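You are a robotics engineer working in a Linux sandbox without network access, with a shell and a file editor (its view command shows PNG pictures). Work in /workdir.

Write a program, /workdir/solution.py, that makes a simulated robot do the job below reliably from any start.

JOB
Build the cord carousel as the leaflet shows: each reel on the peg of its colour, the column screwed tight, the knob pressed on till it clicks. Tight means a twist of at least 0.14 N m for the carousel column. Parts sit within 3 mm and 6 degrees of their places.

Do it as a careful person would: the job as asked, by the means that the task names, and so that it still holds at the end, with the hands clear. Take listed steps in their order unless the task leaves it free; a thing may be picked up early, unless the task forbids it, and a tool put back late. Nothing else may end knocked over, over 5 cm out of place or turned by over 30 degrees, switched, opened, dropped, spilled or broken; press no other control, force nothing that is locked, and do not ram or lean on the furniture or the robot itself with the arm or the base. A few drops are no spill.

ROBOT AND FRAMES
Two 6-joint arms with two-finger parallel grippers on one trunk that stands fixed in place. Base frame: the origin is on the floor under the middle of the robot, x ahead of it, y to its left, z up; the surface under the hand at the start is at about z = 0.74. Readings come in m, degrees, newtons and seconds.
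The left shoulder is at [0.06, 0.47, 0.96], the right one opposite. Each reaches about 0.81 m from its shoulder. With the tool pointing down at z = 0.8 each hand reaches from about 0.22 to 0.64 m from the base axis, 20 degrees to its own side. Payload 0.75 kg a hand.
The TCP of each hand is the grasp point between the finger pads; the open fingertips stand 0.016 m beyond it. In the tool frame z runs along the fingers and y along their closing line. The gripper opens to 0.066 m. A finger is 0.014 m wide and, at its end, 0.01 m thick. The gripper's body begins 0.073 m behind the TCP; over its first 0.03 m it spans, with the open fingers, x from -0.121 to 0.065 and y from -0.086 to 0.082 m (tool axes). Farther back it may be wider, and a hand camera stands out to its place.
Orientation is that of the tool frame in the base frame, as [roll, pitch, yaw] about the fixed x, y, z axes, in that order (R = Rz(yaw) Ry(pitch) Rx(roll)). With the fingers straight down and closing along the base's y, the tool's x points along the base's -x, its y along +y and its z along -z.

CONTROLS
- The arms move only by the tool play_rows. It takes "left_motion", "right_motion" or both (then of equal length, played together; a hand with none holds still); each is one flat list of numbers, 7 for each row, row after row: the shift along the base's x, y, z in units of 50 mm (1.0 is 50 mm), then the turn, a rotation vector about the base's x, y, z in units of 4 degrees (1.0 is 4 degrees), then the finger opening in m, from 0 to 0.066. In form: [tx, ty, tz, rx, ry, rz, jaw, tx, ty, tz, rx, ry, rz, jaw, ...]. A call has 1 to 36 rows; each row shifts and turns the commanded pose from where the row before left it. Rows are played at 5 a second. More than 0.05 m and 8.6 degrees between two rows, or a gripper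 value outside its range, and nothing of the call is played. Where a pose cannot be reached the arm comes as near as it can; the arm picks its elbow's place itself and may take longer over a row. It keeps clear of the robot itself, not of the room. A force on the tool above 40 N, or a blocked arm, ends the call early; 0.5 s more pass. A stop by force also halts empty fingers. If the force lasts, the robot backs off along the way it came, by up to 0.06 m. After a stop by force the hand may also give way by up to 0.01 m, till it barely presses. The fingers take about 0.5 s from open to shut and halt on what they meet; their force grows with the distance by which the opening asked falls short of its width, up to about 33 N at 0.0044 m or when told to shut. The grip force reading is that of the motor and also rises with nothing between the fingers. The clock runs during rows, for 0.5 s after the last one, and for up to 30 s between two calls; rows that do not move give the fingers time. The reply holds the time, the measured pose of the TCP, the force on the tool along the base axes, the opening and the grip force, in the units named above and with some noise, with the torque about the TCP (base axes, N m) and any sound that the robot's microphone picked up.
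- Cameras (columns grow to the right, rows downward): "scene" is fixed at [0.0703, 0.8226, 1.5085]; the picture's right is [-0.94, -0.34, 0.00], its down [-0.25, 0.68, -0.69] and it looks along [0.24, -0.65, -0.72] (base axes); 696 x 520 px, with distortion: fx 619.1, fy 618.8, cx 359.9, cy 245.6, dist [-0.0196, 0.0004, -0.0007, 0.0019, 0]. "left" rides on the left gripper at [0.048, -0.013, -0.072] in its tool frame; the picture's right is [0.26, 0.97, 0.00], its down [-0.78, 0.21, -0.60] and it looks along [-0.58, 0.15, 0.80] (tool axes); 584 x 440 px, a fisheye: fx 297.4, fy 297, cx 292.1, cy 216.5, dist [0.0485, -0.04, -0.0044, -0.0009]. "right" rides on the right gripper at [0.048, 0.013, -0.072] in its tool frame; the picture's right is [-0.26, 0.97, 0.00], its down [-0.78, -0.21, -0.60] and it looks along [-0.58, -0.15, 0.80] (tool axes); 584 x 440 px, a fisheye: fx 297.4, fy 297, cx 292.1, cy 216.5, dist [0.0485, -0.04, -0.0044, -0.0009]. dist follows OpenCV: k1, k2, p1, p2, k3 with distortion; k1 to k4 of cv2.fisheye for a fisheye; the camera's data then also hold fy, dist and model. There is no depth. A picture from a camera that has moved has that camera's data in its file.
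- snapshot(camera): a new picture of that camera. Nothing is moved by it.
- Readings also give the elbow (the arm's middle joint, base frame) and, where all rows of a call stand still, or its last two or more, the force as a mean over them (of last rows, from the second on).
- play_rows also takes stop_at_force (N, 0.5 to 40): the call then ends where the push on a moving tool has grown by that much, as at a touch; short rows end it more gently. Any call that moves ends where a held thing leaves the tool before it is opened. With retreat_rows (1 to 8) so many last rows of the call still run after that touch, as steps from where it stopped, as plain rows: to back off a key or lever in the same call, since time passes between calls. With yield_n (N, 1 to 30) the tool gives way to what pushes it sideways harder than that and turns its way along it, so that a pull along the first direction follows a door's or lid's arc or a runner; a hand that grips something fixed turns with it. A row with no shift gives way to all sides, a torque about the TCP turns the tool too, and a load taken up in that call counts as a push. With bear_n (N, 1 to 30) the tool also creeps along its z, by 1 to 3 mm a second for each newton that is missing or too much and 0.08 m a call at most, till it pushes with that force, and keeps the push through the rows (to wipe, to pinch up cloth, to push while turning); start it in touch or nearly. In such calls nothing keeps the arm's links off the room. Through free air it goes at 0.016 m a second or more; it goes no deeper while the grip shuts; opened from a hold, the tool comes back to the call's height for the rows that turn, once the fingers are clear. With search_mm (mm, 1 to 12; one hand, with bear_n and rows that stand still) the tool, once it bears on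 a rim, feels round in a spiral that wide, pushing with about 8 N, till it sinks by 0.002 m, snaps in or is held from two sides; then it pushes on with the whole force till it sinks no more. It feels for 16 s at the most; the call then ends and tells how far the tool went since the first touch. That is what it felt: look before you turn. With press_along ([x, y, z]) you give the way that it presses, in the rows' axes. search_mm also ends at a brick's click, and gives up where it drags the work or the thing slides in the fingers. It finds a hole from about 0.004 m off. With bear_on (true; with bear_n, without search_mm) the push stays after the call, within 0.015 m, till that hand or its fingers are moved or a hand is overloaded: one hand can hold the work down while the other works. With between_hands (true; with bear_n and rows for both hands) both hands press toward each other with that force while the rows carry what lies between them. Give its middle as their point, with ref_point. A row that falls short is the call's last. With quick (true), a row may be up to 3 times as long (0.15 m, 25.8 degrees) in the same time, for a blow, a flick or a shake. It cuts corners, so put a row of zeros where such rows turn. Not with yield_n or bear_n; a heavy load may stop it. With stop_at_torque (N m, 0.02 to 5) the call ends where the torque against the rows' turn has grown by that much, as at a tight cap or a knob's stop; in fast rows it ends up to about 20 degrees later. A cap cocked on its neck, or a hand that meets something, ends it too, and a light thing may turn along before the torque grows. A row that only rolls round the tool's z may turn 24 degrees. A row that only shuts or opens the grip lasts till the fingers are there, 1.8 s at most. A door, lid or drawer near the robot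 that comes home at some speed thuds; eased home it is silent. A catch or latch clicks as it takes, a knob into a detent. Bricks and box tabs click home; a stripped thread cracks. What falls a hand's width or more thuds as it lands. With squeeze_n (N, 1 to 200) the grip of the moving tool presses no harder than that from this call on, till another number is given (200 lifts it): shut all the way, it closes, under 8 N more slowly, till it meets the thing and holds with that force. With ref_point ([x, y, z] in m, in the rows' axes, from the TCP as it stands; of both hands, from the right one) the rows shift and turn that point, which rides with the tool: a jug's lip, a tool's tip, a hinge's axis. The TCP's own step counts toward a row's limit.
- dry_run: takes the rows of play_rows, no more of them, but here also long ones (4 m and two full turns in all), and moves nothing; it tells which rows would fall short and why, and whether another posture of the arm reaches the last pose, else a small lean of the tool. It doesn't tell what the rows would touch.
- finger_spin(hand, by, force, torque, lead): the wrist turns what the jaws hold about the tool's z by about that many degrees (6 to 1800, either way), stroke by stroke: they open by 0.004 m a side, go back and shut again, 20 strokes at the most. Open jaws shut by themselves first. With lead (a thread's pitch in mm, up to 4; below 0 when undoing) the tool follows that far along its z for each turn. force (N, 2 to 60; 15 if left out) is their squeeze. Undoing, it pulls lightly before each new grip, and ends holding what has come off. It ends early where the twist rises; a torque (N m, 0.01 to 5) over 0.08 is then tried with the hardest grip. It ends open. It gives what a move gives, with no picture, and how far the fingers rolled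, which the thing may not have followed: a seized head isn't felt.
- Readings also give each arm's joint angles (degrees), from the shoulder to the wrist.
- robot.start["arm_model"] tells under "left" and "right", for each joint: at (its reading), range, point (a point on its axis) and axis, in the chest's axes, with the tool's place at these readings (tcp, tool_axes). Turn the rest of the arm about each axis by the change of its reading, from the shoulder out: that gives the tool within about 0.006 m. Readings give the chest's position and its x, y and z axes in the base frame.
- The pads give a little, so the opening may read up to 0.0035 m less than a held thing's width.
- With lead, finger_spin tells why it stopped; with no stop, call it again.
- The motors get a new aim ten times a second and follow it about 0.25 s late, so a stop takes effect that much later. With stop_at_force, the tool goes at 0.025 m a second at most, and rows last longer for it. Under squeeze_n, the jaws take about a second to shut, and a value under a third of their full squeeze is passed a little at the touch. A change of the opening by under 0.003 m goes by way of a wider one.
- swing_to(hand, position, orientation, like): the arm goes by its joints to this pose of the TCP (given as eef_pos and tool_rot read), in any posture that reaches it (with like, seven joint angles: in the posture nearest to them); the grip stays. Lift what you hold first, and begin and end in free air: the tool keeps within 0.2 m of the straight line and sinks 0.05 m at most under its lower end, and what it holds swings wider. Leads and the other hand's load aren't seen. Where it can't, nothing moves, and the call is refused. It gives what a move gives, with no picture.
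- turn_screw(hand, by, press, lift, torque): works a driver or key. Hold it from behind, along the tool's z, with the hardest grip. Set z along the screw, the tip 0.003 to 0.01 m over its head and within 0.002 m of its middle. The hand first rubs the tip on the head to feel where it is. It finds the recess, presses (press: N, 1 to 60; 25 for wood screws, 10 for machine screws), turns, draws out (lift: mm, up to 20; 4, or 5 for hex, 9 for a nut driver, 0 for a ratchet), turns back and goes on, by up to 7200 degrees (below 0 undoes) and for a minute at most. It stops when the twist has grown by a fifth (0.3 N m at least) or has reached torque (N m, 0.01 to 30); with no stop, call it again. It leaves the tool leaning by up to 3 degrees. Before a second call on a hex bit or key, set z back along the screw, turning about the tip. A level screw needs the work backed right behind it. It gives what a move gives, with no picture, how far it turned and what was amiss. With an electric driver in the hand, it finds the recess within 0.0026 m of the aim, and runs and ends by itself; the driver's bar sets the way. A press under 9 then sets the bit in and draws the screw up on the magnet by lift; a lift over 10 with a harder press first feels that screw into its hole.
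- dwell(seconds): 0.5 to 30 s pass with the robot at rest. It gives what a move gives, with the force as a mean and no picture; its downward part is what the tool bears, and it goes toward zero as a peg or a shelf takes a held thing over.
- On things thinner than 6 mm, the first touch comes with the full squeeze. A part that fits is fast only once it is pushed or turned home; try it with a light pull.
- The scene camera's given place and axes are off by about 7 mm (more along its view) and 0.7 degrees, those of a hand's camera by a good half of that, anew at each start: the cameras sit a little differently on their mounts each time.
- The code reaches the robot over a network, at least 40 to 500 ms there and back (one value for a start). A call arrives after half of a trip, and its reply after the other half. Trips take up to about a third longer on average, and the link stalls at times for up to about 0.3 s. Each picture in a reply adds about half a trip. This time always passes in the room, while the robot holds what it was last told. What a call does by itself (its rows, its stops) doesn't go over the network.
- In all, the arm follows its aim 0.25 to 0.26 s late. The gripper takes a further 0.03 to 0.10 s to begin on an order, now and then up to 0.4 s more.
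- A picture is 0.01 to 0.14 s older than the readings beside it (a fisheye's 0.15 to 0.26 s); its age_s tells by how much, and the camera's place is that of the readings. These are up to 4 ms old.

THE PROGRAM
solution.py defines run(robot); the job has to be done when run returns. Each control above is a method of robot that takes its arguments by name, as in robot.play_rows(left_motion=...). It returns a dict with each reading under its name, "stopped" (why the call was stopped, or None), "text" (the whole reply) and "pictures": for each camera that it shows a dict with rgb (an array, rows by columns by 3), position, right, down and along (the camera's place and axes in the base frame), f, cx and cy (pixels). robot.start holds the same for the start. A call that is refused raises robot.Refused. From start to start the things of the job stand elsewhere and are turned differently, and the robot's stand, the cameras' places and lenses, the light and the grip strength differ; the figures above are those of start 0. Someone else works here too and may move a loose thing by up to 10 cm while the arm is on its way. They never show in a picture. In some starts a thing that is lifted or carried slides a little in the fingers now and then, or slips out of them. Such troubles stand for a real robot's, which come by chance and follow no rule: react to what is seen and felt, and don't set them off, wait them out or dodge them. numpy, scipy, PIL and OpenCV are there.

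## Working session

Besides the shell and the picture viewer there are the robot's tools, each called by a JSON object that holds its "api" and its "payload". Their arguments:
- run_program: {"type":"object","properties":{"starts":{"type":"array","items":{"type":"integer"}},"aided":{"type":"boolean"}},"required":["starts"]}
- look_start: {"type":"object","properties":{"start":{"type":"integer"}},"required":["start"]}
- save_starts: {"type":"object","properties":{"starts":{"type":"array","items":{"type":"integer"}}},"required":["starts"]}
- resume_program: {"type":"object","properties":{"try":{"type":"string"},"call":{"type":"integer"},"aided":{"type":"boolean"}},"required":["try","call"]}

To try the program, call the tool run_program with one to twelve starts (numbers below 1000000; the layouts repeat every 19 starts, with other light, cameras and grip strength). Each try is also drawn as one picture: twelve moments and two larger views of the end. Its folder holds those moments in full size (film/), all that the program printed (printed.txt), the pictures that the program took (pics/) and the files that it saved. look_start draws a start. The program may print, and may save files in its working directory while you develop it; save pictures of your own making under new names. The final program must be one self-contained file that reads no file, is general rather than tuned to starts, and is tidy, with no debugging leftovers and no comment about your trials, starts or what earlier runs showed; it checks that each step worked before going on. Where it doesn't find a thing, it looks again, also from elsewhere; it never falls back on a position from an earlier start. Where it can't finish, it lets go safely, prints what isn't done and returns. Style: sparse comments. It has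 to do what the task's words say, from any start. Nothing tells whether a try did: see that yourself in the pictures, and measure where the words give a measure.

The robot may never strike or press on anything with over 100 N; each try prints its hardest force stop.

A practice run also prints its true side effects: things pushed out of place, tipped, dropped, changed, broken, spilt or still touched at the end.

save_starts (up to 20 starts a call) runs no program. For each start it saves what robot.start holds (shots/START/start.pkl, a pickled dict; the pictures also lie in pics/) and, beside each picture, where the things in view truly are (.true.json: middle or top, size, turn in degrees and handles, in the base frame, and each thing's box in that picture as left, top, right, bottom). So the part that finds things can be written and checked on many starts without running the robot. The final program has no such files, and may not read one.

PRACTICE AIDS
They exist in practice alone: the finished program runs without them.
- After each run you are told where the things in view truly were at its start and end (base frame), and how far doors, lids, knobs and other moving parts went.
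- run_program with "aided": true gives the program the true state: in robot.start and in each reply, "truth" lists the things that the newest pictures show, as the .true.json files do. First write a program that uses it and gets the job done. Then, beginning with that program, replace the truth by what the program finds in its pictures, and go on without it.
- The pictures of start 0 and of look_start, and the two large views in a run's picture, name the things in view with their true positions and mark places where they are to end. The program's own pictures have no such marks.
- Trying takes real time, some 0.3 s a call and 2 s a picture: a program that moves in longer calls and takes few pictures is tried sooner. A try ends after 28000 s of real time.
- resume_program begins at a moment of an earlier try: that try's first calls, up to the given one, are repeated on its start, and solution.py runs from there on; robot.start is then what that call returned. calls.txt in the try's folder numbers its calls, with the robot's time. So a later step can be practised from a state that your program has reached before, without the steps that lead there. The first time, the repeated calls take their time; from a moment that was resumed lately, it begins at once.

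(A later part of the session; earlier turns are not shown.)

```bash
cd /workdir; grep -B12 -A22 '503 1146 felt' runs/020_start100/notes.txt | cut -c1-140;  echo; grep -B8 -A4 '353 694 ! swing' runs/020_start102/notes.txt | cut -c1-140; echo; grep -B10 -A32 '409 888 felt' runs/020_start109/notes.txt | cut -c1-130 | grep -v ' ! '
```

```text
486 1099 sight p125 knob [-0.9  0.5  0. ] [0. 0. 0.] (0.73, 93.0)
488 1102 sight p126 knob [-0.3  0.3  0. ] [0. 0. 0.] (0.68, 124.0)
488 1102 grasp left [ 2.1  1.6 -0.7]
490 1106 shut left 32.1
492 1107 inspect p127 knob [-0.   0.2  0.1] [ 0.3  1.9 -0.2] (0.73, 0.7)
494 1117 inspect p128 knob [ 0.5  0.1 -2. ] [-0.2 -1.2  0.2] (0.67, 0.62)
494 1117 sight p128 small turntable [-0.3 -0.   0. ] [0.  0.  1.8] (0.66, 679.0)
497 1121 inspect p129 knob [-0.2 -0.1  0.3] [ 0.1 -1.5 -0.1] (0.64, 0.59)
497 1121 over left [0.2 0.3 5.7]
499 1125 settled left [-0.2 -0.3  4.2]
500 1126 down left [ 2.4 -3.1 14.1] 5 [0.5, 0.2, 13.4]
501 1128 down left [ 3.1 -3.6 13.9] 2 [-1.3, 2.1, 13.3]
503 1146 felt left [10.8 -2.6 14. ]
504 1148 down left [ 5.1 -0.4 14.2] 2 [10.4, -6.3, 3.7]
505 1150 down left [ 5.6 -1.5 13.7] -2 [-0.3, 4.1, 16.8]
509 1154 inspect p130 knob [-0.1  0.2 -0.2] [-0.3  0.2  0.2] (0.7, 0.66)
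509 1154 sight p130 small turntable [0.1 0.  0. ] [0.  0.  0.2] (0.65, 677.0)
512 1159 inspect p131 knob [-0.2 -0.6  0.3] [ 0.2 -0.3 -0.2] (0.63, 0.57)
512 1159 over left [-0.4 -0.6  5.7]
514 1163 settled left [-0.  -0.4  4.4]
515 1164 down left [ 0.7  0.1 11.8] 5 [-2.8, 4.8, 12.5]
516 1166 down left [ 1.  -1.  10.3] 0 [-8.3, 8.7, 14.2]
517 1168 ! play_rows stopped in row 3 (left hand): it sank and bears again, or is held from two sides; the commanded pose is now the measure
518 1169 felt left [ 0.2 -0.1  1.3]

337 658 shut left 34.4 [-0.2  0.1  0.2] -0.07
339 660 twists [ 0. 39. 41.]
342 664 plan small turntable (9.6, 'right', 42)
345 680 sight p83 large turntable [-0.5 -0.1  0. ] [0.  0.  0.1] (0.76, 372.0)
347 686 sight p84 small turntable [0.7 0.2 0. ] [ 0.  0. -0.] (0.72, 466.0)
349 689 sight p85 small turntable [-0.4  0.3  0. ] [ 0.   0.  -0.1] (0.65, 440.0)
349 689 grasp right [ 0.1 -1.7 -0.9]
351 692 shut right 27.5
353 694 ! swing_to stopped (right hand): the held thing left the tool; the commanded pose is now the measured one 
353 694 setback the small turntable slipped out of the fingers
359 707 find small turntable [(0.79, array([ 537.4, -182.4,  740. ])), (-0.03, array([749. ,  77.2, 740. ]))]
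359 707 found p88 small turntable [-0.9 -0.2 -0. ] [0. 0. 0.] 0.0 False
359 707 plan small turntable (9.6, 'right', 42)

394 850 sight p98 small turntable [ 1.6 -1.8  0. ] [0.  0.  0.3] (0.63, 472.0)
394 850 grasp left [-3.6  2.7 -1.6]
396 854 shut left 27.7
398 856 inspect p99 small turntable [-0.9  0.3 -0.1] [ 0.2 -0.3  0.1] (0.66, 0.62)
401 870 inspect p100 small turntable [0.3 0.3 0.4] [0.  0.1 0. ] (0.67, 0.63)
401 870 over left [ 2.3 -1.2  5. ]
405 876 settled left [-1.2  1.3  2.4]
406 878 down left [ 2.  -1.4 34.7] 28 [-4.6, 3.3, 12.1]
407 879 down left [ 2.8 -1.7 33.8] 23 [-7.5, 5.9, 14.2]
409 888 felt left [ 1.6 -0.7 21.5]
410 890 down left [ 1.9 -1.  20.2] 10 [-12.1, 10.1, 13.7]
411 890 inspect p101 small turntable [ 2.  -0.3 -1.5] [-1.2  6.4 -1.8] (0.62, 0.58)
415 895 inspect p102 small turntable [-0.3 -0.   0.4] [-0.5 -2.6 -0.5] (0.61, 0.58)
415 895 over left [ 1.3 -0.8  6.3]
419 901 settled left [-0.3 -0.3  4.4]
420 903 down left [ 0.8 -1.1 35. ] 30 [-2.9, 1.8, 9.4]
421 904 down left [ 1.9 -1.8 33.9] 23 [-2.9, 2.7, 12.2]
423 911 felt left [ 1.1 -1.  22.6]
424 912 down left [ 1.4 -1.2 21.3] 11 [-7.0, 5.9, 14.5]
425 912 inspect p103 small turntable [ 2.   0.  -1.3] [-1.4  6.7 -2.3] (0.57, 0.57)
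429 918 inspect p104 small turntable [-0.8 -0.1  0.7] [-1.1 -2.4 -1. ] (0.58, 0.54)
429 918 over left [-0.6 -1.1  5.7]
431 921 settled left [-0.1  0.6  5. ]
432 922 down left [ 1.  -0.6 34.4] 30 [-3.6, 2.0, 8.7]
433 924 down left [ 0.  -0.1 23.5] 22 [0.1, -0.8, 1.9]
434 925 down left [-0.1 -0.4 12.2] 11 [0.3, -1.2, 3.4]
435 927 down left [ 0.1 -0.5  2.3] 0 [-3.6, 1.3, 6.9]
436 928 down left [ 0.2 -0.6  0.8] -2 [-4.9, 2.3, 7.6]
439 932 sight p105 small turntable [-0.1  0.5  0. ] [0.  0.  1.3] (0.68, 463.0)
439 932 plan green reel (0.7, 'left', 8)
441 939 sight p106 green reel [0.3 0.1 0. ] [0. 0. 0.] (0.69, 196.0)
443 942 sight p107 green reel [ 0.2 -0.3  0. ] [0. 0. 0.] (0.55, 248.0)
443 942 grasp left [-1.8 -2.2  0.6]
446 947 shut left 47.6
448 949 inspect p108 green reel [-1.1  0.4 -0.2] [ 0.2 -1.8 -0. ] (0.71, 0.67)
450 957 inspect p109 green reel [0.2 0.3 0.4] [ 0.  -0.1 -0. ] (0.7, 0.66)
450 957 sight p109 small turntable [-0.1  0.2  0. ] [0.  0.  0.1] (0.7, 252.0)
453 962 inspect p110 green reel [ 0.5 -0.1  0.2] [-0.1  0.2  0. ] (0.76, 0.7)
453 962 over left [-0.9 -0.2  4.7]
455 965 settled left [-0.   0.1  2.4]
456 967 down left [-0.4  0.8 18.8] 16 [1.2, -0.7, 3.9]
```

```bash
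cd /workdir && wc -l src/*.py && cat src/a_arm.py src/b_hand.py
```

```text
  142 src/a_arm.py
  141 src/b_hand.py
  588 src/c_see.py
   12 src/d_views.py
  145 src/e_plan.py
  634 src/f_job.py
   13 src/g_run.py
 1675 total
"""Builds the cord carousel with two soft arms and their hand cameras. Units: metres and degrees."""
from contextlib import suppress
from copy import copy
from itertools import product

import cv2
import numpy as np
from scipy.optimize import least_squares, linear_sum_assignment
from scipy.spatial.transform import Rotation

TABLE = 0.74
OPEN = 0.066
UP = np.array([0.0, 0.0, 1.0])
DOWN = np.diag([-1.0, 1.0, -1.0])
norm = np.linalg.norm


class Trouble(Exception):
    """A step did not work out."""


class Setback(Exception):
    """A move did not work out and is to be planned anew."""


def rx(a):
    c, s = np.cos(np.radians(a)), np.sin(np.radians(a))
    return np.array([[1, 0, 0], [0, c, -s], [0, s, c]])


def ry(a):
    c, s = np.cos(np.radians(a)), np.sin(np.radians(a))
    return np.array([[c, 0, s], [0, 1, 0], [-s, 0, c]])


def rz(a):
    c, s = np.cos(np.radians(a)), np.sin(np.radians(a))
    return np.array([[c, -s, 0], [s, c, 0], [0, 0, 1]])


def turn(vector):
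    return cv2.Rodrigues(np.radians(np.asarray(vector, float)))[0]


def turn_of(R):
    return Rotation.from_matrix(R).as_rotvec(degrees=True)


def swing(a, b):
    """The shortest turn that takes one direction to another."""
    axis = np.cross(a, b)
    return turn(axis / (norm(axis) + 1e-12) * np.degrees(np.arctan2(norm(axis), a @ b)))


def wrap(a, period=360):
    return (a + period / 2) % period - period / 2


def bearing(v):
    return np.degrees(np.arctan2(v[1], v[0]))


def tool(heading, tilt):
    """Fingers down and closing level, leaning outward by tilt toward heading."""
    return rz(heading) @ ry(-tilt) @ DOWN


# ---------------------------------------------------------------- arms

UPPER, OFFSET, FORE, HAND = 0.3, 0.0596, 0.3, 0.2
LIMITS = np.array([[-175, 175], [-104, 70], [2, 178], [-175, 175], [-105, 126], [-175, 175]])
FLANGE = ry(90)


class Arm:
    """Kinematics. The errors are joint zeros (6), base pose (6) and camera mount (6), in degrees and mm."""

    def __init__(self, side):
        self.side = side
        self.sign = 1 if side == "right" else -1
        self.shoulder = np.array([0.06, -0.47 * self.sign, 0.96])
        self.errors, self.caution = np.zeros(18), 0.0
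        self.mount = np.array([0.0483, 0.0129 * self.sign, -0.0721]), rz(90 + 14.85 * self.sign) @ rx(-36.67)

    def elbow(self, q):
        return self.shoulder + rz(self.sign * q[0]) @ ry(q[1]) @ [OFFSET, 0, UPPER]

    def forward(self, q):
        R = rz(self.sign * q[0]) @ ry(q[1] + q[2] - 90)
        p = self.elbow(q) + FORE * R[:, 0]
        R = R @ rx(self.sign * q[3]) @ ry(q[4]) @ rx(self.sign * q[5])
        return p + HAND * R[:, 0], R @ FLANGE

    def inverse(self, p, R):
        w = p - HAND * R[:, 2] - self.shoulder
        upper, d = np.hypot(UPPER, OFFSET), norm(w)
        crook = np.degrees(np.arctan2(OFFSET, UPPER))
        at_shoulder = np.degrees(np.arccos(np.clip((upper**2 + d**2 - FORE**2) / (2 * upper * d), -1, 1)))
        at_elbow = np.degrees(np.arccos(np.clip((upper**2 + FORE**2 - d**2) / (2 * upper * FORE), -1, 1)))
        q1 = np.degrees(np.arctan2(np.hypot(w[0], w[1]), w[2])) - at_shoulder - crook
        q2 = 180 - at_elbow + crook
        M = (rz(bearing(w)) @ ry(q1 + q2 - 90)).T @ R @ FLANGE.T
        q3, q4, q5 = np.degrees([np.arctan2(M[1, 0], -M[2, 0]), np.arccos(np.clip(M[0, 0], -1, 1)),
                                 np.arctan2(M[0, 1], M[0, 2])])
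        return np.array([self.sign * bearing(w), q1, q2, self.sign * q3, q4, self.sign * q5])

    def pose(self, q, errors=None):
        """Where the tool truly is at these joint readings."""
        e = self.errors if errors is None else errors
        p, R = self.forward(q + e[:6])
        B = turn(e[9:12])
        return B @ (p - self.shoulder) + self.shoulder + e[6:9] / 1000, B @ R

    def joints(self, p, R):
        """The joint readings at which the tool truly is at this pose."""
        e = self.errors
        B = turn(e[9:12])
        return self.inverse(B.T @ (p - self.shoulder - e[6:9] / 1000) + self.shoulder, B.T @ R) - e[:6]

    def lens(self, errors=None):
        e = self.errors if errors is None else errors
        return self.mount[0] + e[12:15] / 1000, turn(e[15:18]) @ self.mount[1]

    def camera(self, q, errors=None):
        p, R = self.pose(q, errors)
        place, axes = self.lens(errors)
        return p + R @ place, R @ axes

    def slack(self, p, R):
        """Degrees left to the nearest joint limit, straight elbow or straight wrist."""
        q = self.joints(p, R)
        return min((q - LIMITS[:, 0]).min() - 5, (LIMITS[:, 1] - q).min() - 5,
                   q[2] - 28, q[2] + self.errors[2] - 26, q[4] - 15)

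    def berth(self, p, R, balls):
        """How far balls that ride with the tool stay from the robot's own front, as the robot reckons it."""
        p, R = self.forward(self.joints(p, R))
        x, _, z = (p + balls[:, :3] @ R.T).T - balls[:, 3]
        return (x - np.interp(z, [0.825, 0.835, 0.9, 0.95], [0.2, 0.168, 0.168, 0.1])).min() - self.caution

    def heading(self, p):
        return bearing(np.asarray(p)[:2] - self.shoulder[:2])


class Hand(Arm):
    """Moves an arm to true poses. The command leads each joint by what gravity and friction hold it back."""

    def __init__(self, robot, side):
        super().__init__(side)
        self.robot = robot
        self.jaw = OPEN
        self.aim = None
        self.held = self.hold = None
        self.learned, self.heard = np.zeros((2, 6)), ""
        self.read(robot.start)

    def read(self, reply):
        self.reply = reply
        self.heard += str(reply.get("heard", ""))
        R = Rotation.from_euler("xyz", reply[self.side + "_tool_rot"], degrees=True).as_matrix()
        self.q = self.inverse(np.array(reply[self.side + "_eef_pos"]), R)
        self.p, self.R = self.pose(self.q)
        self.opening = reply[self.side + "_opening"]
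        if self.held:
            self.held.p, self.held.R = self.p + self.R @ self.hold[0], self.R @ self.hold[1]

    def take(self, part):
        """From now on the part rides with the tool."""
        self.held, self.hold = part, (self.R.T @ (part.p - self.p), self.R.T @ part.R)

    def grip(self, jaw, **options):
        self.jaw = min(jaw, OPEN)
        self.play([self.aim] * 4, **options)

    def twist(self):
        """The torque that resists a clockwise turn of the tool."""
        return -float(self.reply[self.side + "_ft_torque"] @ self.R[:, 2])

    def carrying(self, at, R, axis=UP):
        """The pose near R in which the held part is at a place, upright or along another axis."""
        R = swing(R @ self.hold[1][:, 2], axis) @ R
        return at - R @ self.hold[0], R

    def lags(self, q):
        """Reading minus command of each joint while it turns backward and forward."""
        forearm = FORE * np.sin(np.radians(q[1] + q[2]))
        reach = forearm + OFFSET * np.cos(np.radians(q[1])) + UPPER * np.sin(np.radians(q[1]))
        sag = np.array([0, 2.9 * reach - 0.3, 1.4 * forearm, 0, 0.05, 0])
        friction = np.array([0.1, 0.1 + 1.5 * reach, 0.42, 0.2, 0.22, 0.2])
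        return np.array([sag + friction, sag - friction]) + self.learned

    def resync(self):
        """Gives the arm a known command again, where it stands."""
        p, R = self.forward(self.q - self.lags(self.q).mean(0))
        angles = Rotation.from_matrix(R).as_euler("xyz", degrees=True).tolist()
        for rise in (0, 0.005, 0.012, 0.025):
            try:
                self.read(self.robot.swing_to(hand=self.side, position=(p + rise * UP).tolist(), orientation=angles))
            except self.robot.Refused:
                continue
            self.aim = p + rise * UP, R
            return
        self.aim = p, R

    def rows(self, rows, **options):
        """Plays rows. Tells why they were cut short, if they were."""
        before = self.p
        self.read(self.robot.play_rows(**{self.side + "_motion": np.ravel(rows).tolist()}, **options))
        why = self.reply["stopped"] or ("out of reach" in self.reply["text"] and "out of reach")
        self.caution += 0.006 * ("robot's body" in self.reply["text"])
        if self.held and (self.opening < GRIPS[self.held.kind][0] / 2 or "left the tool" in str(why)):
            part, self.held = self.held, None
            part.p, part.R, part.lost = np.r_[(0.8 * part.p + 0.2 * before)[:2], TABLE], np.eye(3), True
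            self.resync()
            raise Setback(f"the {part} slipped out of the fingers")
        if why:
            self.resync()
        return why

    def play(self, aims, **options):
        rows, (p0, R0) = [], self.aim
        for p, R in aims:
            n = int(max(norm(p - p0) / 0.049, norm(turn_of(R @ R0.T)) / 8.5)) + 1
            rows += [[*(p - p0) / 0.05 / n, *turn_of(R @ R0.T) / 4 / n, self.jaw]] * n
            p0, R0 = p, R
        for k in range(0, len(rows), 36):
            why = self.rows(rows[k:k + 36], **options)
            if why:
                raise Setback(f"the {self.side} arm was held up: {why}")
        self.aim = p0, R0

    def feel(self):
        """Presses the held part down and feels round for its hole."""
        if not self.rows([[0, 0, 0, 0, 0, 0, self.jaw]] * 3, bear_n=8, search_mm=5, press_along=[0, 0, -1]):
            self.resync()

    def follow(self, poses, rest=0, free=True, **options):
        """Plays true poses, one a row."""
        q0, aims = self.q, []
        lag = self.q - self.inverse(*self.aim)
        travel = np.zeros(6)
        for pose in poses:
            q = self.joints(*pose)
            step = q - q0
            back, forth = self.lags(q)
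            share = np.clip(abs(step) / 0.04 - 0.25, 0, 1)
            lag = lag + share * (np.where(step > 0, forth, back) - lag)
            travel = np.where(step * travel > 0, travel, 0) + step
            aims.append(self.forward(q - lag))
            q0 = q
        self.play(aims + aims[-1:] * rest, **options)
        if free:
            for j in np.flatnonzero(abs(travel) > 0.05):
                way, miss = int(travel[j] > 0), np.clip(self.q[j] - q0[j], -0.6, 0.6)
                self.learned[way, j] += 0.5 * miss
                self.learned[1 - way, j] += 0.2 * miss

    def path(self, start, end, step, arc=False):
        """Poses from start to end, along a line or round the shoulder, easing in and out."""
        (p0, R0), (p1, R1) = start, end
        sweep = wrap(self.heading(p1) - self.heading(p0)) if arc else 0
        near = rz(-sweep) @ (p1 - self.shoulder) + self.shoulder
        spin = turn_of(R0.T @ rz(-sweep) @ R1)
        length = np.hypot(norm(near - p0), np.radians(sweep) * norm((p0 + near)[:2] / 2 - self.shoulder[:2]))
        n = int(1.3 * max(length / step, norm(spin) / 7, norm(turn_of(R0.T @ R1)) / 7)) + 1
        poses = []
        for t in np.arange(1, n + 1) / n:
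            t = 0.4 * t + 0.6 * t * t * (3 - 2 * t)
            Z = rz(t * sweep)
            poses.append((Z @ (p0 + t * (near - p0) - self.shoulder) + self.shoulder, Z @ R0 @ turn(t * spin)))
        return poses

    def move(self, p, R=None, step=0.04, arc=False, **options):
        end = np.asarray(p, float), self.R if R is None else R
        self.follow(self.path((self.p, self.R), end, step, arc), **options)

    def settle(self, p, R, point, tolerance, tries=4):
        """Corrects until a point that rides with the tool is within tolerance of its aim, seen from above."""
        for k in range(tries + 1):
            miss = self.p + self.R @ point - p - R @ point
            if k == tries or (norm(miss[:2]) < tolerance and abs(miss[2]) < 0.001 + tolerance):
                return norm(miss[:2])
            self.follow([(p, R)], rest=1)
```

```bash
cd /workdir && sed -n 1,420p src/f_job.py
```

```text
# ---------------------------------------------------------------- the job

STEPS = ([("ring", None), ("large", None)] + [("reel", colour) for colour in TIERS["large"]]
         + [("column", None), ("screw", None), ("small", None)] + [("reel", colour) for colour in TIERS["small"]] + [("knob", None)])
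# Over the table: where a part's underside meets its shaft, and where it comes to sit.
SEATS = {"ring": (0.0693, 0.022), "large": (0.0693, 0.032), "column": (0.0693, 0.062), "small": (0.1505, 0.113),
         "knob": (0.1505, 0.138)}
SCREWED = 0.057
TWO_ENDED = ("reel", "ring")


def in_hand(hand, part, scale):
    """The spread of a part between the fingers."""
    x, y, z = hand.R.T
    lever = (part.p - hand.p) * 1000
    shifts = [np.r_[way, 0, 0, 0] for way in (x, 0.4 * y, z)]
    turns = [1.5 * y, 0.5 * np.cross(y, part.R[:, 2])] + [part.R[:, 2]] * (part.kind in TIERS)
    return scale * np.array(shifts + [np.r_[np.radians(np.cross(way, lever)), way] for way in turns]).T


class Job:
    def __init__(self, robot):
        self.robot = robot
        self.hands = [Hand(robot, "left"), Hand(robot, "right")]
        self.parts, self.wall, self.steps = [], 1.0, list(STEPS)
        self.active = self.top = self.ground = None

    def the(self, kind, colour=None):
        return next(part for part in self.parts if (part.kind, part.colour) == (kind, colour))

    def others(self, *parts):
        return [other for other in self.parts if other not in parts and not other.lost]

    # ------------------------------------------------------------ moving

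    def park(self, hand):
        p = np.array([0.3, -0.5 * hand.sign, 1.0])
        self.active = hand
        self.travel(hand, (p, tool(hand.heading(p), 0)), 0)
        self.active = None

    def travel(self, hand, goal, rest=2):
        if self.active not in (None, hand):
            self.park(self.active)
        self.active, balls = hand, tool_balls(max(hand.jaw, hand.opening))
        if hand.held:
            load = part_balls(hand.held)
            balls = np.vstack([balls, np.c_[hand.hold[0] + load[:, :3] @ hand.hold[1].T, load[:, 3]]])
        room = Room(self.others(hand.held), self.wall)
        hand.follow(route(hand, goal, room, balls, 0.03 if hand.held else 0.04), rest=rest)

    # ------------------------------------------------------------ looking

    def look(self, hand):
        return View(hand, self.robot.snapshot(camera=hand.side)["pictures"][hand.side])

    def survey(self):
        """Looks the table over with both hands, and again from other places if that was not enough."""
        for hand in self.hands:
            hand.resync()
        self.park(self.hands[0])
        for shift in (0, 1, -1):
            views = []
            for hand in self.hands[::-1]:
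                for *p, beyond, tilt in SURVEY[hand.side]:
                    p = p + shift * np.array([0.015, 0.025, 0])
                    with suppress(Setback):
                        hand.move(p, tool(hand.heading(p) + beyond + 12 * shift, tilt), arc=True, rest=2)
                    views.append(self.look(hand))
                self.park(hand)
            try:
                self.parts = read_scene(views, self.hands)
                break
            except Trouble:
                if shift == -1:
                    raise
        self.top = self.the("foot")
        self.top.fitted = True
        self.wall = max(part.p[0] + part.radius for part in self.parts) + 0.025
        self.ground = cv2.convexHull(np.float32([(part.p + part.radius * rz(a)[:, 0])[:2]
                                                 for part in self.parts for a in range(0, 360, 20)]))
        note("survey", self)

    def sight(self, view, part, mm, degrees, least=0.3):
        """Fits a part to a picture and tells whether it shows there."""
        was, scene = (part.p, part.R), self.others()
        for again in (False, True):
            seek([view], part, scene, sliding(part, mm, degrees))
            adjust([view], [part], scene, [sliding(part, mm, degrees)])
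            R = part.R
            if part is self.top and not again:
                spin([view], part, scene, 0.06)
            if np.allclose(part.R, R):
                break
        merit = match([view], part, scene)
        note("sight", self, view, part, was, merit)
        if merit[0] < least:
            part.p, part.R = was
        for other in self.parts:
            if other.fitted:
                other.p = np.r_[self.top.p[:2], other.p[2]]
        return merit[0] >= least

    def confirm(self, view, part, mm=2, degrees=3):
        if not self.sight(view, part, mm, degrees):
            part.lost = True
            raise Setback(f"the {part} is not where it should be")

    def review(self, view, near):
        """Checks the loose parts round a place that a picture shows well. Tells whether they are all there."""
        gone = []
        for part in self.others():
            if not part.fitted and norm((part.p - near)[:2]) < 0.15 + part.radius:
                merit, count = match([view], part, self.others())
                if count > 70 and merit < 0.25 and not self.sight(view, part, 3, 4, 0.28):
                    gone.append(part)
        for part in gone:
            part.lost = True
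        return not gone

    def inspect(self, view, hand):
        """Measures how the held part sits in the fingers."""
        part, fits = hand.held, []
        was = part.p, part.R
        for scale in (1, 3):
            part.p, part.R = was
            seek([view], part, self.parts, in_hand(hand, part, 1.5 * scale))
            adjust([view], [part], self.parts, [in_hand(hand, part, scale)])
            fits.append((match([view], part, self.parts)[0] - 0.02 * scale, part.p, part.R))
        merit, part.p, part.R = max(fits, key=lambda fit: fit[0])
        note("inspect", self, view, part, was, tuple(f[0] for f in fits))
        hand.take(part)

    def posts(self, point, count):
        """Hands and clear poses, well apart, from which a camera has a good sight of a point."""
        room, balls, options, chosen = Room(self.others(), self.wall), tool_balls(OPEN), [], []
        for hand, beyond, tilt in product(self.hands, range(-90, 91, 30), (-20, 0, 20, 35)):
            (place, axes), R = hand.lens(), tool(hand.heading(point) + beyond, tilt)
            eye = point - 0.21 * R @ axes @ [0, -0.3, 1]
            p = eye - R @ place
            p[2] = max(p[2], TABLE + 0.14)
            if hand.slack(p, R) > 3 and hand.berth(p, R, BODY) > 0 and room.gap(hand, p, R, balls) > 0.03:
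                options.append((awkwardness(hand, p, R) + 4 * (hand is not self.active), eye, hand, (p, R)))
        for option in sorted(options, key=lambda option: option[0]):
            if all(norm(option[1] - other[1]) > 0.08 for other in chosen):
                chosen.append(option)
        return [option[2:] for option in chosen[:count]]

    def tour(self, posts):
        views = []
        for hand, pose in sorted(posts, key=lambda post: post[0] is not self.active):
            hand.jaw = OPEN
            self.travel(hand, pose)
            views.append(self.look(hand))
            if not self.top.lost and match(views[-1:], self.top, self.others())[1] > 250:
                self.sight(views[-1], self.top, 2, 3)
        return views

    def locate(self, part, views):
        """The part as these pictures and, if it does not just stand on the table, some closer ones show it."""
        scene = [other for other in self.others() if not (part.fitted and other.fitted)]
        found = proposals(views, part.placed([0, 0, part.p[2] if part.fitted else TABLE]), scene, 3)
        note("find", str(part), [(round(float(g), 2), f.p * 1000) for g, f in found])
        if found and found[0][0] > (0.35 if part.fitted else 0.55):
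            return found[0][1]
        if part.fitted:
            return None
        cells = np.array([xy for xy in GRID[::3, ::3].reshape(-1, 2)
                          if xy[0] < self.wall + 0.05 and cv2.pointPolygonTest(self.ground, xy, True) > -0.12])
        merit, guess = max(found + hunt(views, part, scene, cells, part.p, 0.08), key=lambda f: f[0])
        note("hunt", merit, guess.middle() * 1000, guess.lean())
        if merit < 0.25:
            return None
        views[:] = self.tour(self.posts(guess.middle(), 3)) or views
        merit, guess = hunt(views, part, scene, cells, guess.middle(), 0.012)[0]
        note("close", merit, guess.middle() * 1000, guess.lean())
        if part.kind in TWO_ENDED and guess.lean() > 90:
            guess.flip()
        if guess.lean() < (3 if part.kind in TIERS else 9) and beneath(guess.p, scene) < TABLE + 0.001 > guess.p[2] - 0.01:
            guess = guess.placed([*guess.middle()[:2], TABLE])
        return guess if merit > 0.38 else None

    def find(self, part):
        """Looks for a lost part round its last known place, and then ever farther off."""
        last = np.r_[part.p[:2], beneath(part.p, self.others())]
        places = [np.r_[xy, TABLE] for xy in GRID[30::100, ::100].reshape(-1, 2)
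                  if cv2.pointPolygonTest(self.ground, xy, True) > -0.06]
        for place in [last] + sorted(places, key=lambda p: norm(p - last)):
            views = self.tour(self.posts(place, 3 if place is last else 2))
            found = views and self.locate(part, views)
            if found:
                part.p, part.R, part.astray, part.lost = found.p, found.R, found.astray, False
                adjust(views, [part], self.others(), [sliding(part, 3, 3)])
                for view in views:
                    self.review(view, part.p)
                note("found", self, view, part, (last, part.R), part.lean(), part.astray)
                return
        raise Trouble(f"the {part} is not to be found")

    # ------------------------------------------------------------ planning

    def seat(self, part):
        """Where a part comes to sit, and how far above that it meets its shaft or peg."""
        if part.kind == "reel":
            return self.top.peg(self.top.pegs.index(part.colour)) + PLATE * UP, SHAPE["peg"][-1, 1] - PLATE
        entry, height = SEATS[part.kind]
        return np.r_[self.top.p[:2], TABLE + height], entry - height

    def seated(self, part):
        at = self.seat(part)[0]
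        return part.kind != "knob" and part.lean() < 8 and norm((part.p - at)[:2]) < 0.005 and abs(part.p[2] - at[2]) < 0.007

    def ways(self, part, scene, spare=WIDE, rise=0.05):
        return {hand: stances(hand, part, scene, self.wall, spare, rise) for hand in self.hands}

    def spots(self, part, scene):
        """Places on the table for a part, with a cost for crowding and the parts that are in the way."""
        for x, y in GRID[::12, ::12].reshape(-1, 2):
            if cv2.pointPolygonTest(self.ground, (x, y), True) < part.radius - 0.005:
                continue
            p = np.array([x, y, TABLE])
            gaps = [norm((other.middle() - p)[:2]) - part.radius - other.radius - 0.02 * (other.kind == "foot") for other in scene]
            blocking = [other for other, gap in zip(scene, gaps) if gap < 0.012]
            if not any(other.fitted or other.radius >= part.radius / 2 for other in blocking):
                yield 4 * len(blocking) + sum(max(0, 1 - gap / 0.05) ** 2 for gap in gaps if gap >= 0.012), p, blocking

    def detour(self, part, puts, coming):
        """The best place to set a part down, to be taken on from there when the coming parts are in place too."""
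        takes, scene, found = self.ways(part, self.others()), self.others(part) + coming, []
        if not any(takes.values()):
            return None
        guesses = [(cost + sum(min(least_cost(hand, p, ways[hand]) for hand in self.hands) for ways in (takes, puts)), cost, p, blocking)
                   for cost, p, blocking in self.spots(part, scene) if part.astray or norm(p - part.p) > 0.015]
        for guess, cost, p, blocking in sorted(guesses, key=lambda g: g[0])[:40]:
            if guess > min((f[0] for f in found), default=1e3) - 0.2 * len(found):
                break
            there = part.placed(p)
            ways = self.ways(there, [other for other in scene if other not in blocking] + [there])
            first, second = pairing(takes, ways), pairing(ways, puts)
            if first and second:
                found.append((cost + first[0] + second[0], there, blocking, first))
        return min(found, key=lambda f: f[0], default=None)

    def onward(self, part):
        """A rough stand-in for the stances at the carousel, for a part whose turn comes later."""
        there = np.r_[self.top.p[:2], TABLE + 0.1]
        return {hand: {tilt: (min(least_cost(hand, there, {tilt: ((tilt / 20) ** 2, 0)}) / 2, 8), 0) for tilt in TILTS}
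                for hand in self.hands}

    def effort(self, part, scene):
        return min((cost for ways in self.ways(part, scene).values() for cost, _ in ways.values()), default=np.inf)

    def set_aside(self, part, coming):
        way = self.detour(part, self.onward(part), coming)
        if way:
            self.relay(part, way)
        else:
            self.unblock(part, coming)

    def unblock(self, part, coming):
        """Moves away a neighbour that keeps the hands from a part."""
        for other in sorted(self.others(part), key=lambda other: norm(other.p - part.p))[:6]:
            if not other.fitted and self.effort(part, self.others(other)) < self.effort(part, self.parts):
                zone = Part("large", part.p)
                zone.fitted = True
                way = self.detour(other, self.onward(other), coming + [zone])
                if way:
                    return self.relay(other, way)
        raise Trouble(f"there is no way to move the {part}")

    def relay(self, part, way):
        _, there, blocking, (_, hand, tilt, take, put) = way
        note("relay", str(part), round(way[0], 1), there.p * 1000, [str(b) for b in blocking], hand, tilt)
        if blocking:
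            there.fitted = True
            return self.set_aside(blocking[0], [there] + self.coming())
        self.pick(hand, part, take)
        self.set_down(hand, there, put[1])

    def rescue(self, part):
        """One move toward standing a part that is astray on the table again."""
        coming = self.coming()
        way = self.detour(part, self.onward(part), coming)
        if part.kind in TWO_ENDED and part.lean() > 60:
            part.flip()
            other = self.detour(part, self.onward(part), coming)
            if other and (not way or other[0] < way[0]):
                way = other
            else:
                part.flip()
        if way:
            self.relay(part, way)
        elif not self.lay(part):
            self.unblock(part, coming)

    def lay(self, part):
        """Moves a lying part to an open place where it can be stood up. Tells whether there is one."""
        scene, lying = self.others(part), part.R[:, 2]
        grips = [grasp(part, heading, tilt) for heading in range(0, 360, 12) for tilt in (-90, -75, -60, 60, 75, 90)]
        if part.kind == "reel":
            turns = [tool(bearing(lying) + side, tilt) for side in (-90, 90) for tilt in range(-30, 46, 15)]
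            turns = [swing(R[:, 1], lying * np.sign(R[:, 1] @ lying)) @ R for R in turns]
            grips += [(part.middle() - 0.019 * R[:, 2], R) for R in turns]
        takes = [(best_stance(hand, part, grips, Room(self.others(), self.wall), WIDE, 0.05), hand) for hand in self.hands]
        for (_, take), hand in sorted([option for option in takes if option[0]], key=lambda option: option[0][0]):
            spots = [(cost + 10 * abs(norm((p - hand.shoulder)[:2]) - 0.45) + 2 * norm(p - part.p), p)
                     for cost, p, blocking in self.spots(part, scene) if not blocking]
            for (_, p), beyond in product(sorted(spots, key=lambda spot: spot[0])[:30], (0, 180, 40, -40, 140, -140)):
                axis = rz(hand.heading(p) + beyond)[:, 0]
                Z = rz(bearing(axis) - bearing(lying))
                Z = swing(Z @ lying, axis) @ Z
                there = part.placed(p + part.radius * UP - part.height / 2 * axis, Z @ part.R)
                put = there.p + Z @ (take[0] - part.p), Z @ take[1]
                if best_stance(hand, there, [put], Room(scene, self.wall), WIDE, 0.05) and self.effort(there, scene) < 7:
                    note("lay", str(part), hand, p * 1000, beyond)
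                    self.pick(hand, part, take)
                    self.set_down(hand, there, put[1])
                    return True
        return False

    def coming(self):
        """The carousel as it will be when its next tier is full, at two turns."""
        kind = "small" if self.the("large").fitted and len(self.the("large").loaded) == 5 else "large"
        tiers = [Part(kind, np.r_[self.top.p[:2], TABLE + SEATS[kind][1]], rz(a)) for a in (0, 36)]
        for tier in tiers:
            tier.loaded, tier.fitted = set(range(5)), True
        return tiers

    def make_room(self):
        """Moves away what the next tier would cover or shut in. Tells whether there was nothing to do."""
        coming = self.coming()
        for part in self.parts:
            far = norm((part.p - self.top.p)[:2])
            if part.fitted or part.kind == coming[0].kind or far > 0.3:
                continue
            if (far < coming[0].radius + part.radius + 0.003
                    or self.effort(part, self.parts + coming) > self.effort(part, self.parts) + 4):
                self.set_aside(part, coming)
                return False
        return True

    # ------------------------------------------------------------ handling

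    def pick(self, hand, part, pose):
        width, shift, R = GRIPS[part.kind][0], (pose[0] - part.p) @ part.R, part.R.T @ pose[1]

        def stance():
            return part.p + part.R @ shift, part.R @ R

        hand.jaw = min(width + WIDE, OPEN)
        self.travel(hand, backed(part.kind, *pose))
        view = self.look(hand)
        self.confirm(view, part, 2, 2)
        if not self.review(view, part.p):
            raise Setback(f"something near the {part} has been moved")
        hand.move(*stance(), step=0.02, rest=2)
        self.confirm(self.look(hand), part, 1, 1)
        note("grasp", hand, (hand.p - stance()[0]) * 1000)
        hand.settle(*stance(), np.zeros(3), 0.0015, 2)
        hand.grip(0)
        note("shut", hand, hand.opening * 1000)
        if not width - 0.008 < hand.opening < width + 0.003:
            part.lost = True
            hand.grip(width + WIDE)
            raise Setback(f"the grip on the {part} failed")
        hand.take(part)
        hand.move(hand.p + (0.035 if part.astray else 0.02) * UP, step=0.015, rest=2)
        self.inspect(self.look(hand), hand)

    def let_go(self, hand, level):
        """Leaves the held part where it is, on a level, and draws back for a look at it."""
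        part, hand.held = hand.held, None
        hand.grip(GRIPS[part.kind][0] + LOOSE)
        part.astray = part.lean() > 45
        if not part.astray:
            part.p, part.R = np.r_[part.p[:2], level], rz(bearing(part.R[:, 0]))
        hand.move(*backed(part.kind, hand.p, hand.R), step=0.015, rest=2)
        return self.look(hand)

    def set_down(self, hand, there, R):
        part = hand.held
        self.travel(hand, hand.carrying(there.p + 0.015 * UP, R, there.R[:, 2]))
        self.inspect(self.look(hand), hand)
        hand.move(*hand.carrying(there.p + 0.006 * UP, R, there.R[:, 2]), step=0.008)
        for z in (0.0015, 0.004, 0.007):
            hand.move(*hand.carrying(there.p - z * UP, R, there.R[:, 2]), step=0.008, free=False, rest=1)
            note("set", hand, (part.p - there.p) * 1000)
            if part.p[2] - there.p[2] < 0.0015:
                break
        self.confirm(self.let_go(hand, TABLE), part, 1.5, 2)

    def aim(self, hand, R, sight):
        """Brings the held part just over its shaft or peg, which a turntable would hide from sight."""
        part = hand.held
        at, depth = self.seat(part)
        if sight:
            self.travel(hand, hand.carrying(at + (depth + 0.02) * UP + 0.025 * hand.sign * R[:, 1], R))
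            view = self.look(hand)
            self.inspect(view, hand)
            self.confirm(view, self.top)
            at, depth = self.seat(part)
        self.travel(hand, hand.carrying(at + (depth + 0.016) * UP, R), 0)
        hand.move(*hand.carrying(at + (depth + 0.006) * UP, R), step=0.008, rest=2)
        self.inspect(self.look(hand), hand)
        note("over", hand, (part.p - at - depth * UP) * 1000)
        hand.settle(*hand.carrying(at + (depth + 0.004) * UP, R), hand.hold[0], 0.0007)
        note("settled", hand, (part.p - at - depth * UP) * 1000)

    def lower(self, hand, R):
        """Slides the held part home, never aiming far below where it is. Tells whether it got there."""
        part = hand.held
        at, depth = self.seat(part)

        def sink(z):
            hand.move(*hand.carrying(at + z * UP, R), step=0.008, free=False, rest=1)
            note("down", hand, (part.p - at) * 1000, round(z * 1000), hand.reply[hand.side + "_wrist_force"])
            return part.p[2] - at[2]
```

```bash
cd /workdir && sed -n '421,900p' src/f_job.py; cat src/g_run.py
```

```text
        height, floor, may_feel = part.p[2] - at[2], -0.002, part.kind != "reel"
        for _ in range(14):
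            before, z = height, max(height - 0.012, floor)
            height = sink(z)
            floor -= 0.003 * (z == floor)
            if before - height < 0.002 and height - z > 0.008:
                if not may_feel or height < 0.0035:
                    break
                hand.feel()
                note("felt", hand, (part.p - at) * 1000)
                height, floor, may_feel = part.p[2] - at[2], -0.002, False
            if height < 0.0015:
                break
        if part.kind == "knob":
            for z in np.arange(floor, -0.025, -0.003):
                if "snap" in hand.heard or hand.reply[hand.side + "_wrist_force"][2] > 27 or sink(z) > 0.006:
                    break
            hand.resync()
            return "snap" in hand.heard
        if abs(height) > 0.002:
            self.inspect(self.look(hand), hand)
        return part.p[2] - at[2] < 0.004

    def insert(self, hand, R):
        part, hand.heard = hand.held, ""
        for attempt in range(3):
            self.aim(hand, R, part.kind not in TIERS)
            if self.lower(hand, R):
                view = self.let_go(hand, self.seat(part)[0][2])
                if part.kind != "knob":
                    self.confirm(view, part, 1.5, 2)
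                return
            at, depth = self.seat(part)
            hand.move(hand.p + (at[2] + depth + 0.012 - part.p[2]) * UP, step=0.01, free=False)
        raise Setback(f"the {part} does not slide home")

    def put_back(self, hand):
        """Sets the held part down on the nearest free place."""
        part = hand.held
        tilt = -np.degrees(np.arctan2(*hand.hold[1][[0, 2], 2] * [1, -1]))
        scene = self.others(part)
        spots = [(cost + 10 * norm(p - part.p), p) for cost, p, blocking in self.spots(part, scene) if not blocking]
        for _, p in sorted(spots, key=lambda spot: spot[0]):
            for _, put in stances(hand, part.placed(p), scene, self.wall, WIDE, 0.05, [tilt]).values():
                return self.set_down(hand, part.placed(p), put[1])
        raise Trouble(f"there is no room to put the {part} down")

    def mount(self, part):
        """Makes a part one with the carousel."""
        part.fitted, part.astray = True, False
        part.p, part.R = self.seat(part)[0], rz(bearing(part.R[:, 0]))
        if part.kind in TIERS:
            part.axial, self.top.axial, self.top = self.top.axial, [], part
            return
        self.parts.remove(part)
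        if part.kind == "reel":
            self.top.loaded.add(self.top.pegs.index(part.colour))
        else:
            self.top.axial.append((part.kind, part.p[2]))

    def fit(self, part):
        """One move toward fitting a part. Tells whether it is on."""
        if self.seated(part):
            return True
        at, depth = self.seat(part)
        puts = self.ways(part.placed(at), self.others(part), LOOSE, depth + 0.02)
        plan = pairing(self.ways(part, self.parts), puts)
        note("plan", str(part), plan and (round(float(plan[0]), 1), plan[1].side, plan[2]))
        if not plan or plan[0] > 10:
            way = self.detour(part, puts, [])
            if way and (not plan or way[0] + 4 < plan[0]):
                self.relay(part, way)
                return False
        if not plan:
            self.unblock(part, self.coming())
            return False
        _, hand, _, take, put = plan
        if part.kind in TIERS:
            hand.jaw = OPEN
            self.travel(hand, (put[0] + (depth + 0.02) * UP, put[1]))
            self.confirm(self.look(hand), self.top)
        self.pick(hand, part, take)
        self.insert(hand, put[1])
        return True

    # ------------------------------------------------------------ the column

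    def strokes(self, flange):
        """The hand, tilt and range of headings for the longest clear stroke round the column."""
        room, balls, options = Room(self.parts, self.wall, flange[2] - 0.016), tool_balls(0.048), []
        for hand in self.hands:
            for tilt in TILTS[:5]:
                clear = []
                for beyond in range(-140, 141, 10):
                    R = tool(hand.heading(flange) + beyond, tilt)
                    good = min(hand.slack(flange + z * UP, R) for z in (0, 0.06)) > 0 and room.gap(hand, flange, R, balls) > 0.003
                    clear = clear + [hand.heading(flange) + beyond] if good else []
                    options.append((min(len(clear), 8) + len(clear) / 100 - tilt / 10, hand, tilt, clear))
        _, hand, tilt, clear = max(options, key=lambda option: option[0])
        if len(clear) < 6:
            raise Trouble("the column is out of reach")
        return hand, tilt, clear[-1], clear[0]

    def screw(self):
        """Runs the column down with a light grip till it resists, then tightens it with the full grip."""
        flange = np.r_[self.top.p[:2], TABLE + SCREWED + 0.053]
        hand, tilt, first, last = self.strokes(flange)
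        note("strokes", hand, tilt, first - last)

        def heading():
            return (first + last) / 2 + wrap(bearing(hand.R[:, 1]) - 90 - (first + last) / 2)

        def swivel(start, end, **options):
            n = int(abs(end - start) / 7) + 1
            hand.follow([(flange, tool(a, tilt)) for a in np.linspace(start, end, n + 1)[1:]], **options)

        def tighten():
            rest, at, twists = hand.twist(), first, [0.0]
            note("shut", hand, hand.opening * 1000, (hand.p - flange) * 1000, rest)
            while at > first - 36 and (len(twists) < 3 or max(twists[-2:]) > 0.17) and not (twists[-1] > 0.4 and len(twists) > 2):
                step = 1 if twists[-1] > 0.28 else 2
                swivel(at, at - step, free=False)
                at -= step
                twists.append(hand.twist() - rest)
            note("twists", np.array(twists) * 100)
            return min(twists[-2:]) > 0.2 and twists[-1] > 0.28

        def run_down():
            hand.grip(0, squeeze_n=10)
            ends = np.linspace(heading(), last, int((heading() - last) / 48) + 2)
            for start, end in zip(ends, ends[1:]):
                try:
                    swivel(start, end, free=False, stop_at_torque=0.1)
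                except Setback:
                    return
                finally:
                    note("ran", round(first - heading()), hand.twist(), (hand.p - flange) * 1000, hand.reply[hand.side + "_grasp_force"])
                if hand.twist() > 0.17 or norm((hand.p - flange)[:2]) > 0.003:
                    return

        hand.jaw = 0.048
        self.travel(hand, (flange + 0.065 * UP, tool(first, tilt)))
        turned = 0
        while turned < 2600:
            self.confirm(self.look(hand), self.top)
            flange[:2] = self.top.p[:2]
            hand.move(flange, tool(first, tilt), step=0.015)
            hand.settle(flange, tool(first, tilt), np.zeros(3), 0.0007, 2)
            hand.grip(0, squeeze_n=200)
            tight = tighten()
            if not tight:
                run_down()
            hand.grip(0.048, squeeze_n=200)
            if tight:
                hand.move(flange + 0.06 * UP, step=0.015)
                hand.resync()
                self.top.axial[-1] = "column", TABLE + SCREWED
                return True
            turned += max(first - heading(), 40)
            swivel(heading(), first, rest=2)
        raise Trouble("the column does not get tight")

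    # ------------------------------------------------------------ the whole

    def tidy(self, due):
        """One move toward empty hands and every part in its known place. Tells whether there was nothing to do."""
        for hand in self.hands:
            if hand.held:
                self.put_back(hand)
        while any(part.lost for part in self.parts):
            self.find(max((part for part in self.parts if part.lost), key=lambda part: part.radius))
        strays = [part for part in self.parts if part.astray and not (part is due and self.seated(part))]
        if strays:
            self.rescue(max(strays, key=lambda part: part.middle()[2]))
        return not strays

    def persist(self, step, due=None):
        """Repeats a step until it reports that it is done."""
        for _ in range(25):
            try:
                if self.tidy(due) and step():
                    return
            except Setback as setback:
                note("setback", str(setback))
        raise Trouble("too many setbacks")

    def build(self):
        while self.steps:
            kind, colour = self.steps[0]
            if kind in ("large", "column"):
                self.persist(self.make_room)
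            if kind == "screw":
                self.persist(self.screw)
            else:
                part = self.the(kind, colour)
                self.persist(lambda: self.fit(part), part)
                self.mount(part)
            self.steps.pop(0)

    def withdraw(self):
        """Sets down what is still held, or lowers it onto what is beneath, and takes the hands clear."""
        for hand in self.hands:
            with suppress(Trouble, Setback, self.robot.Refused):
                if hand.held:
                    self.put_back(hand)
            with suppress(Setback, self.robot.Refused):
                if hand.held:
                    hand.move(np.r_[hand.p[:2], TABLE + 0.02], step=0.01, free=False, stop_at_force=15)
            with suppress(Trouble, Setback, self.robot.Refused):
                if hand.jaw == 0:
                    hand.held = None
                    hand.grip(hand.opening + LOOSE)
                if hand is self.active:
                    self.park(hand)


def run(robot):
    job = Job(robot)
    try:
        job.survey()
        job.build()
        print("The carousel is built: reels on their pegs, column tight, knob clicked.")
    except (Trouble, Setback, robot.Refused) as trouble:
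        left = ("tightening the column" if kind == "screw" else str(Part(kind, UP, colour=colour)) for kind, colour in job.steps)
        print(f"Stopped because {trouble}. Not done: {', '.join(left)}.")
    finally:
        job.withdraw()
```

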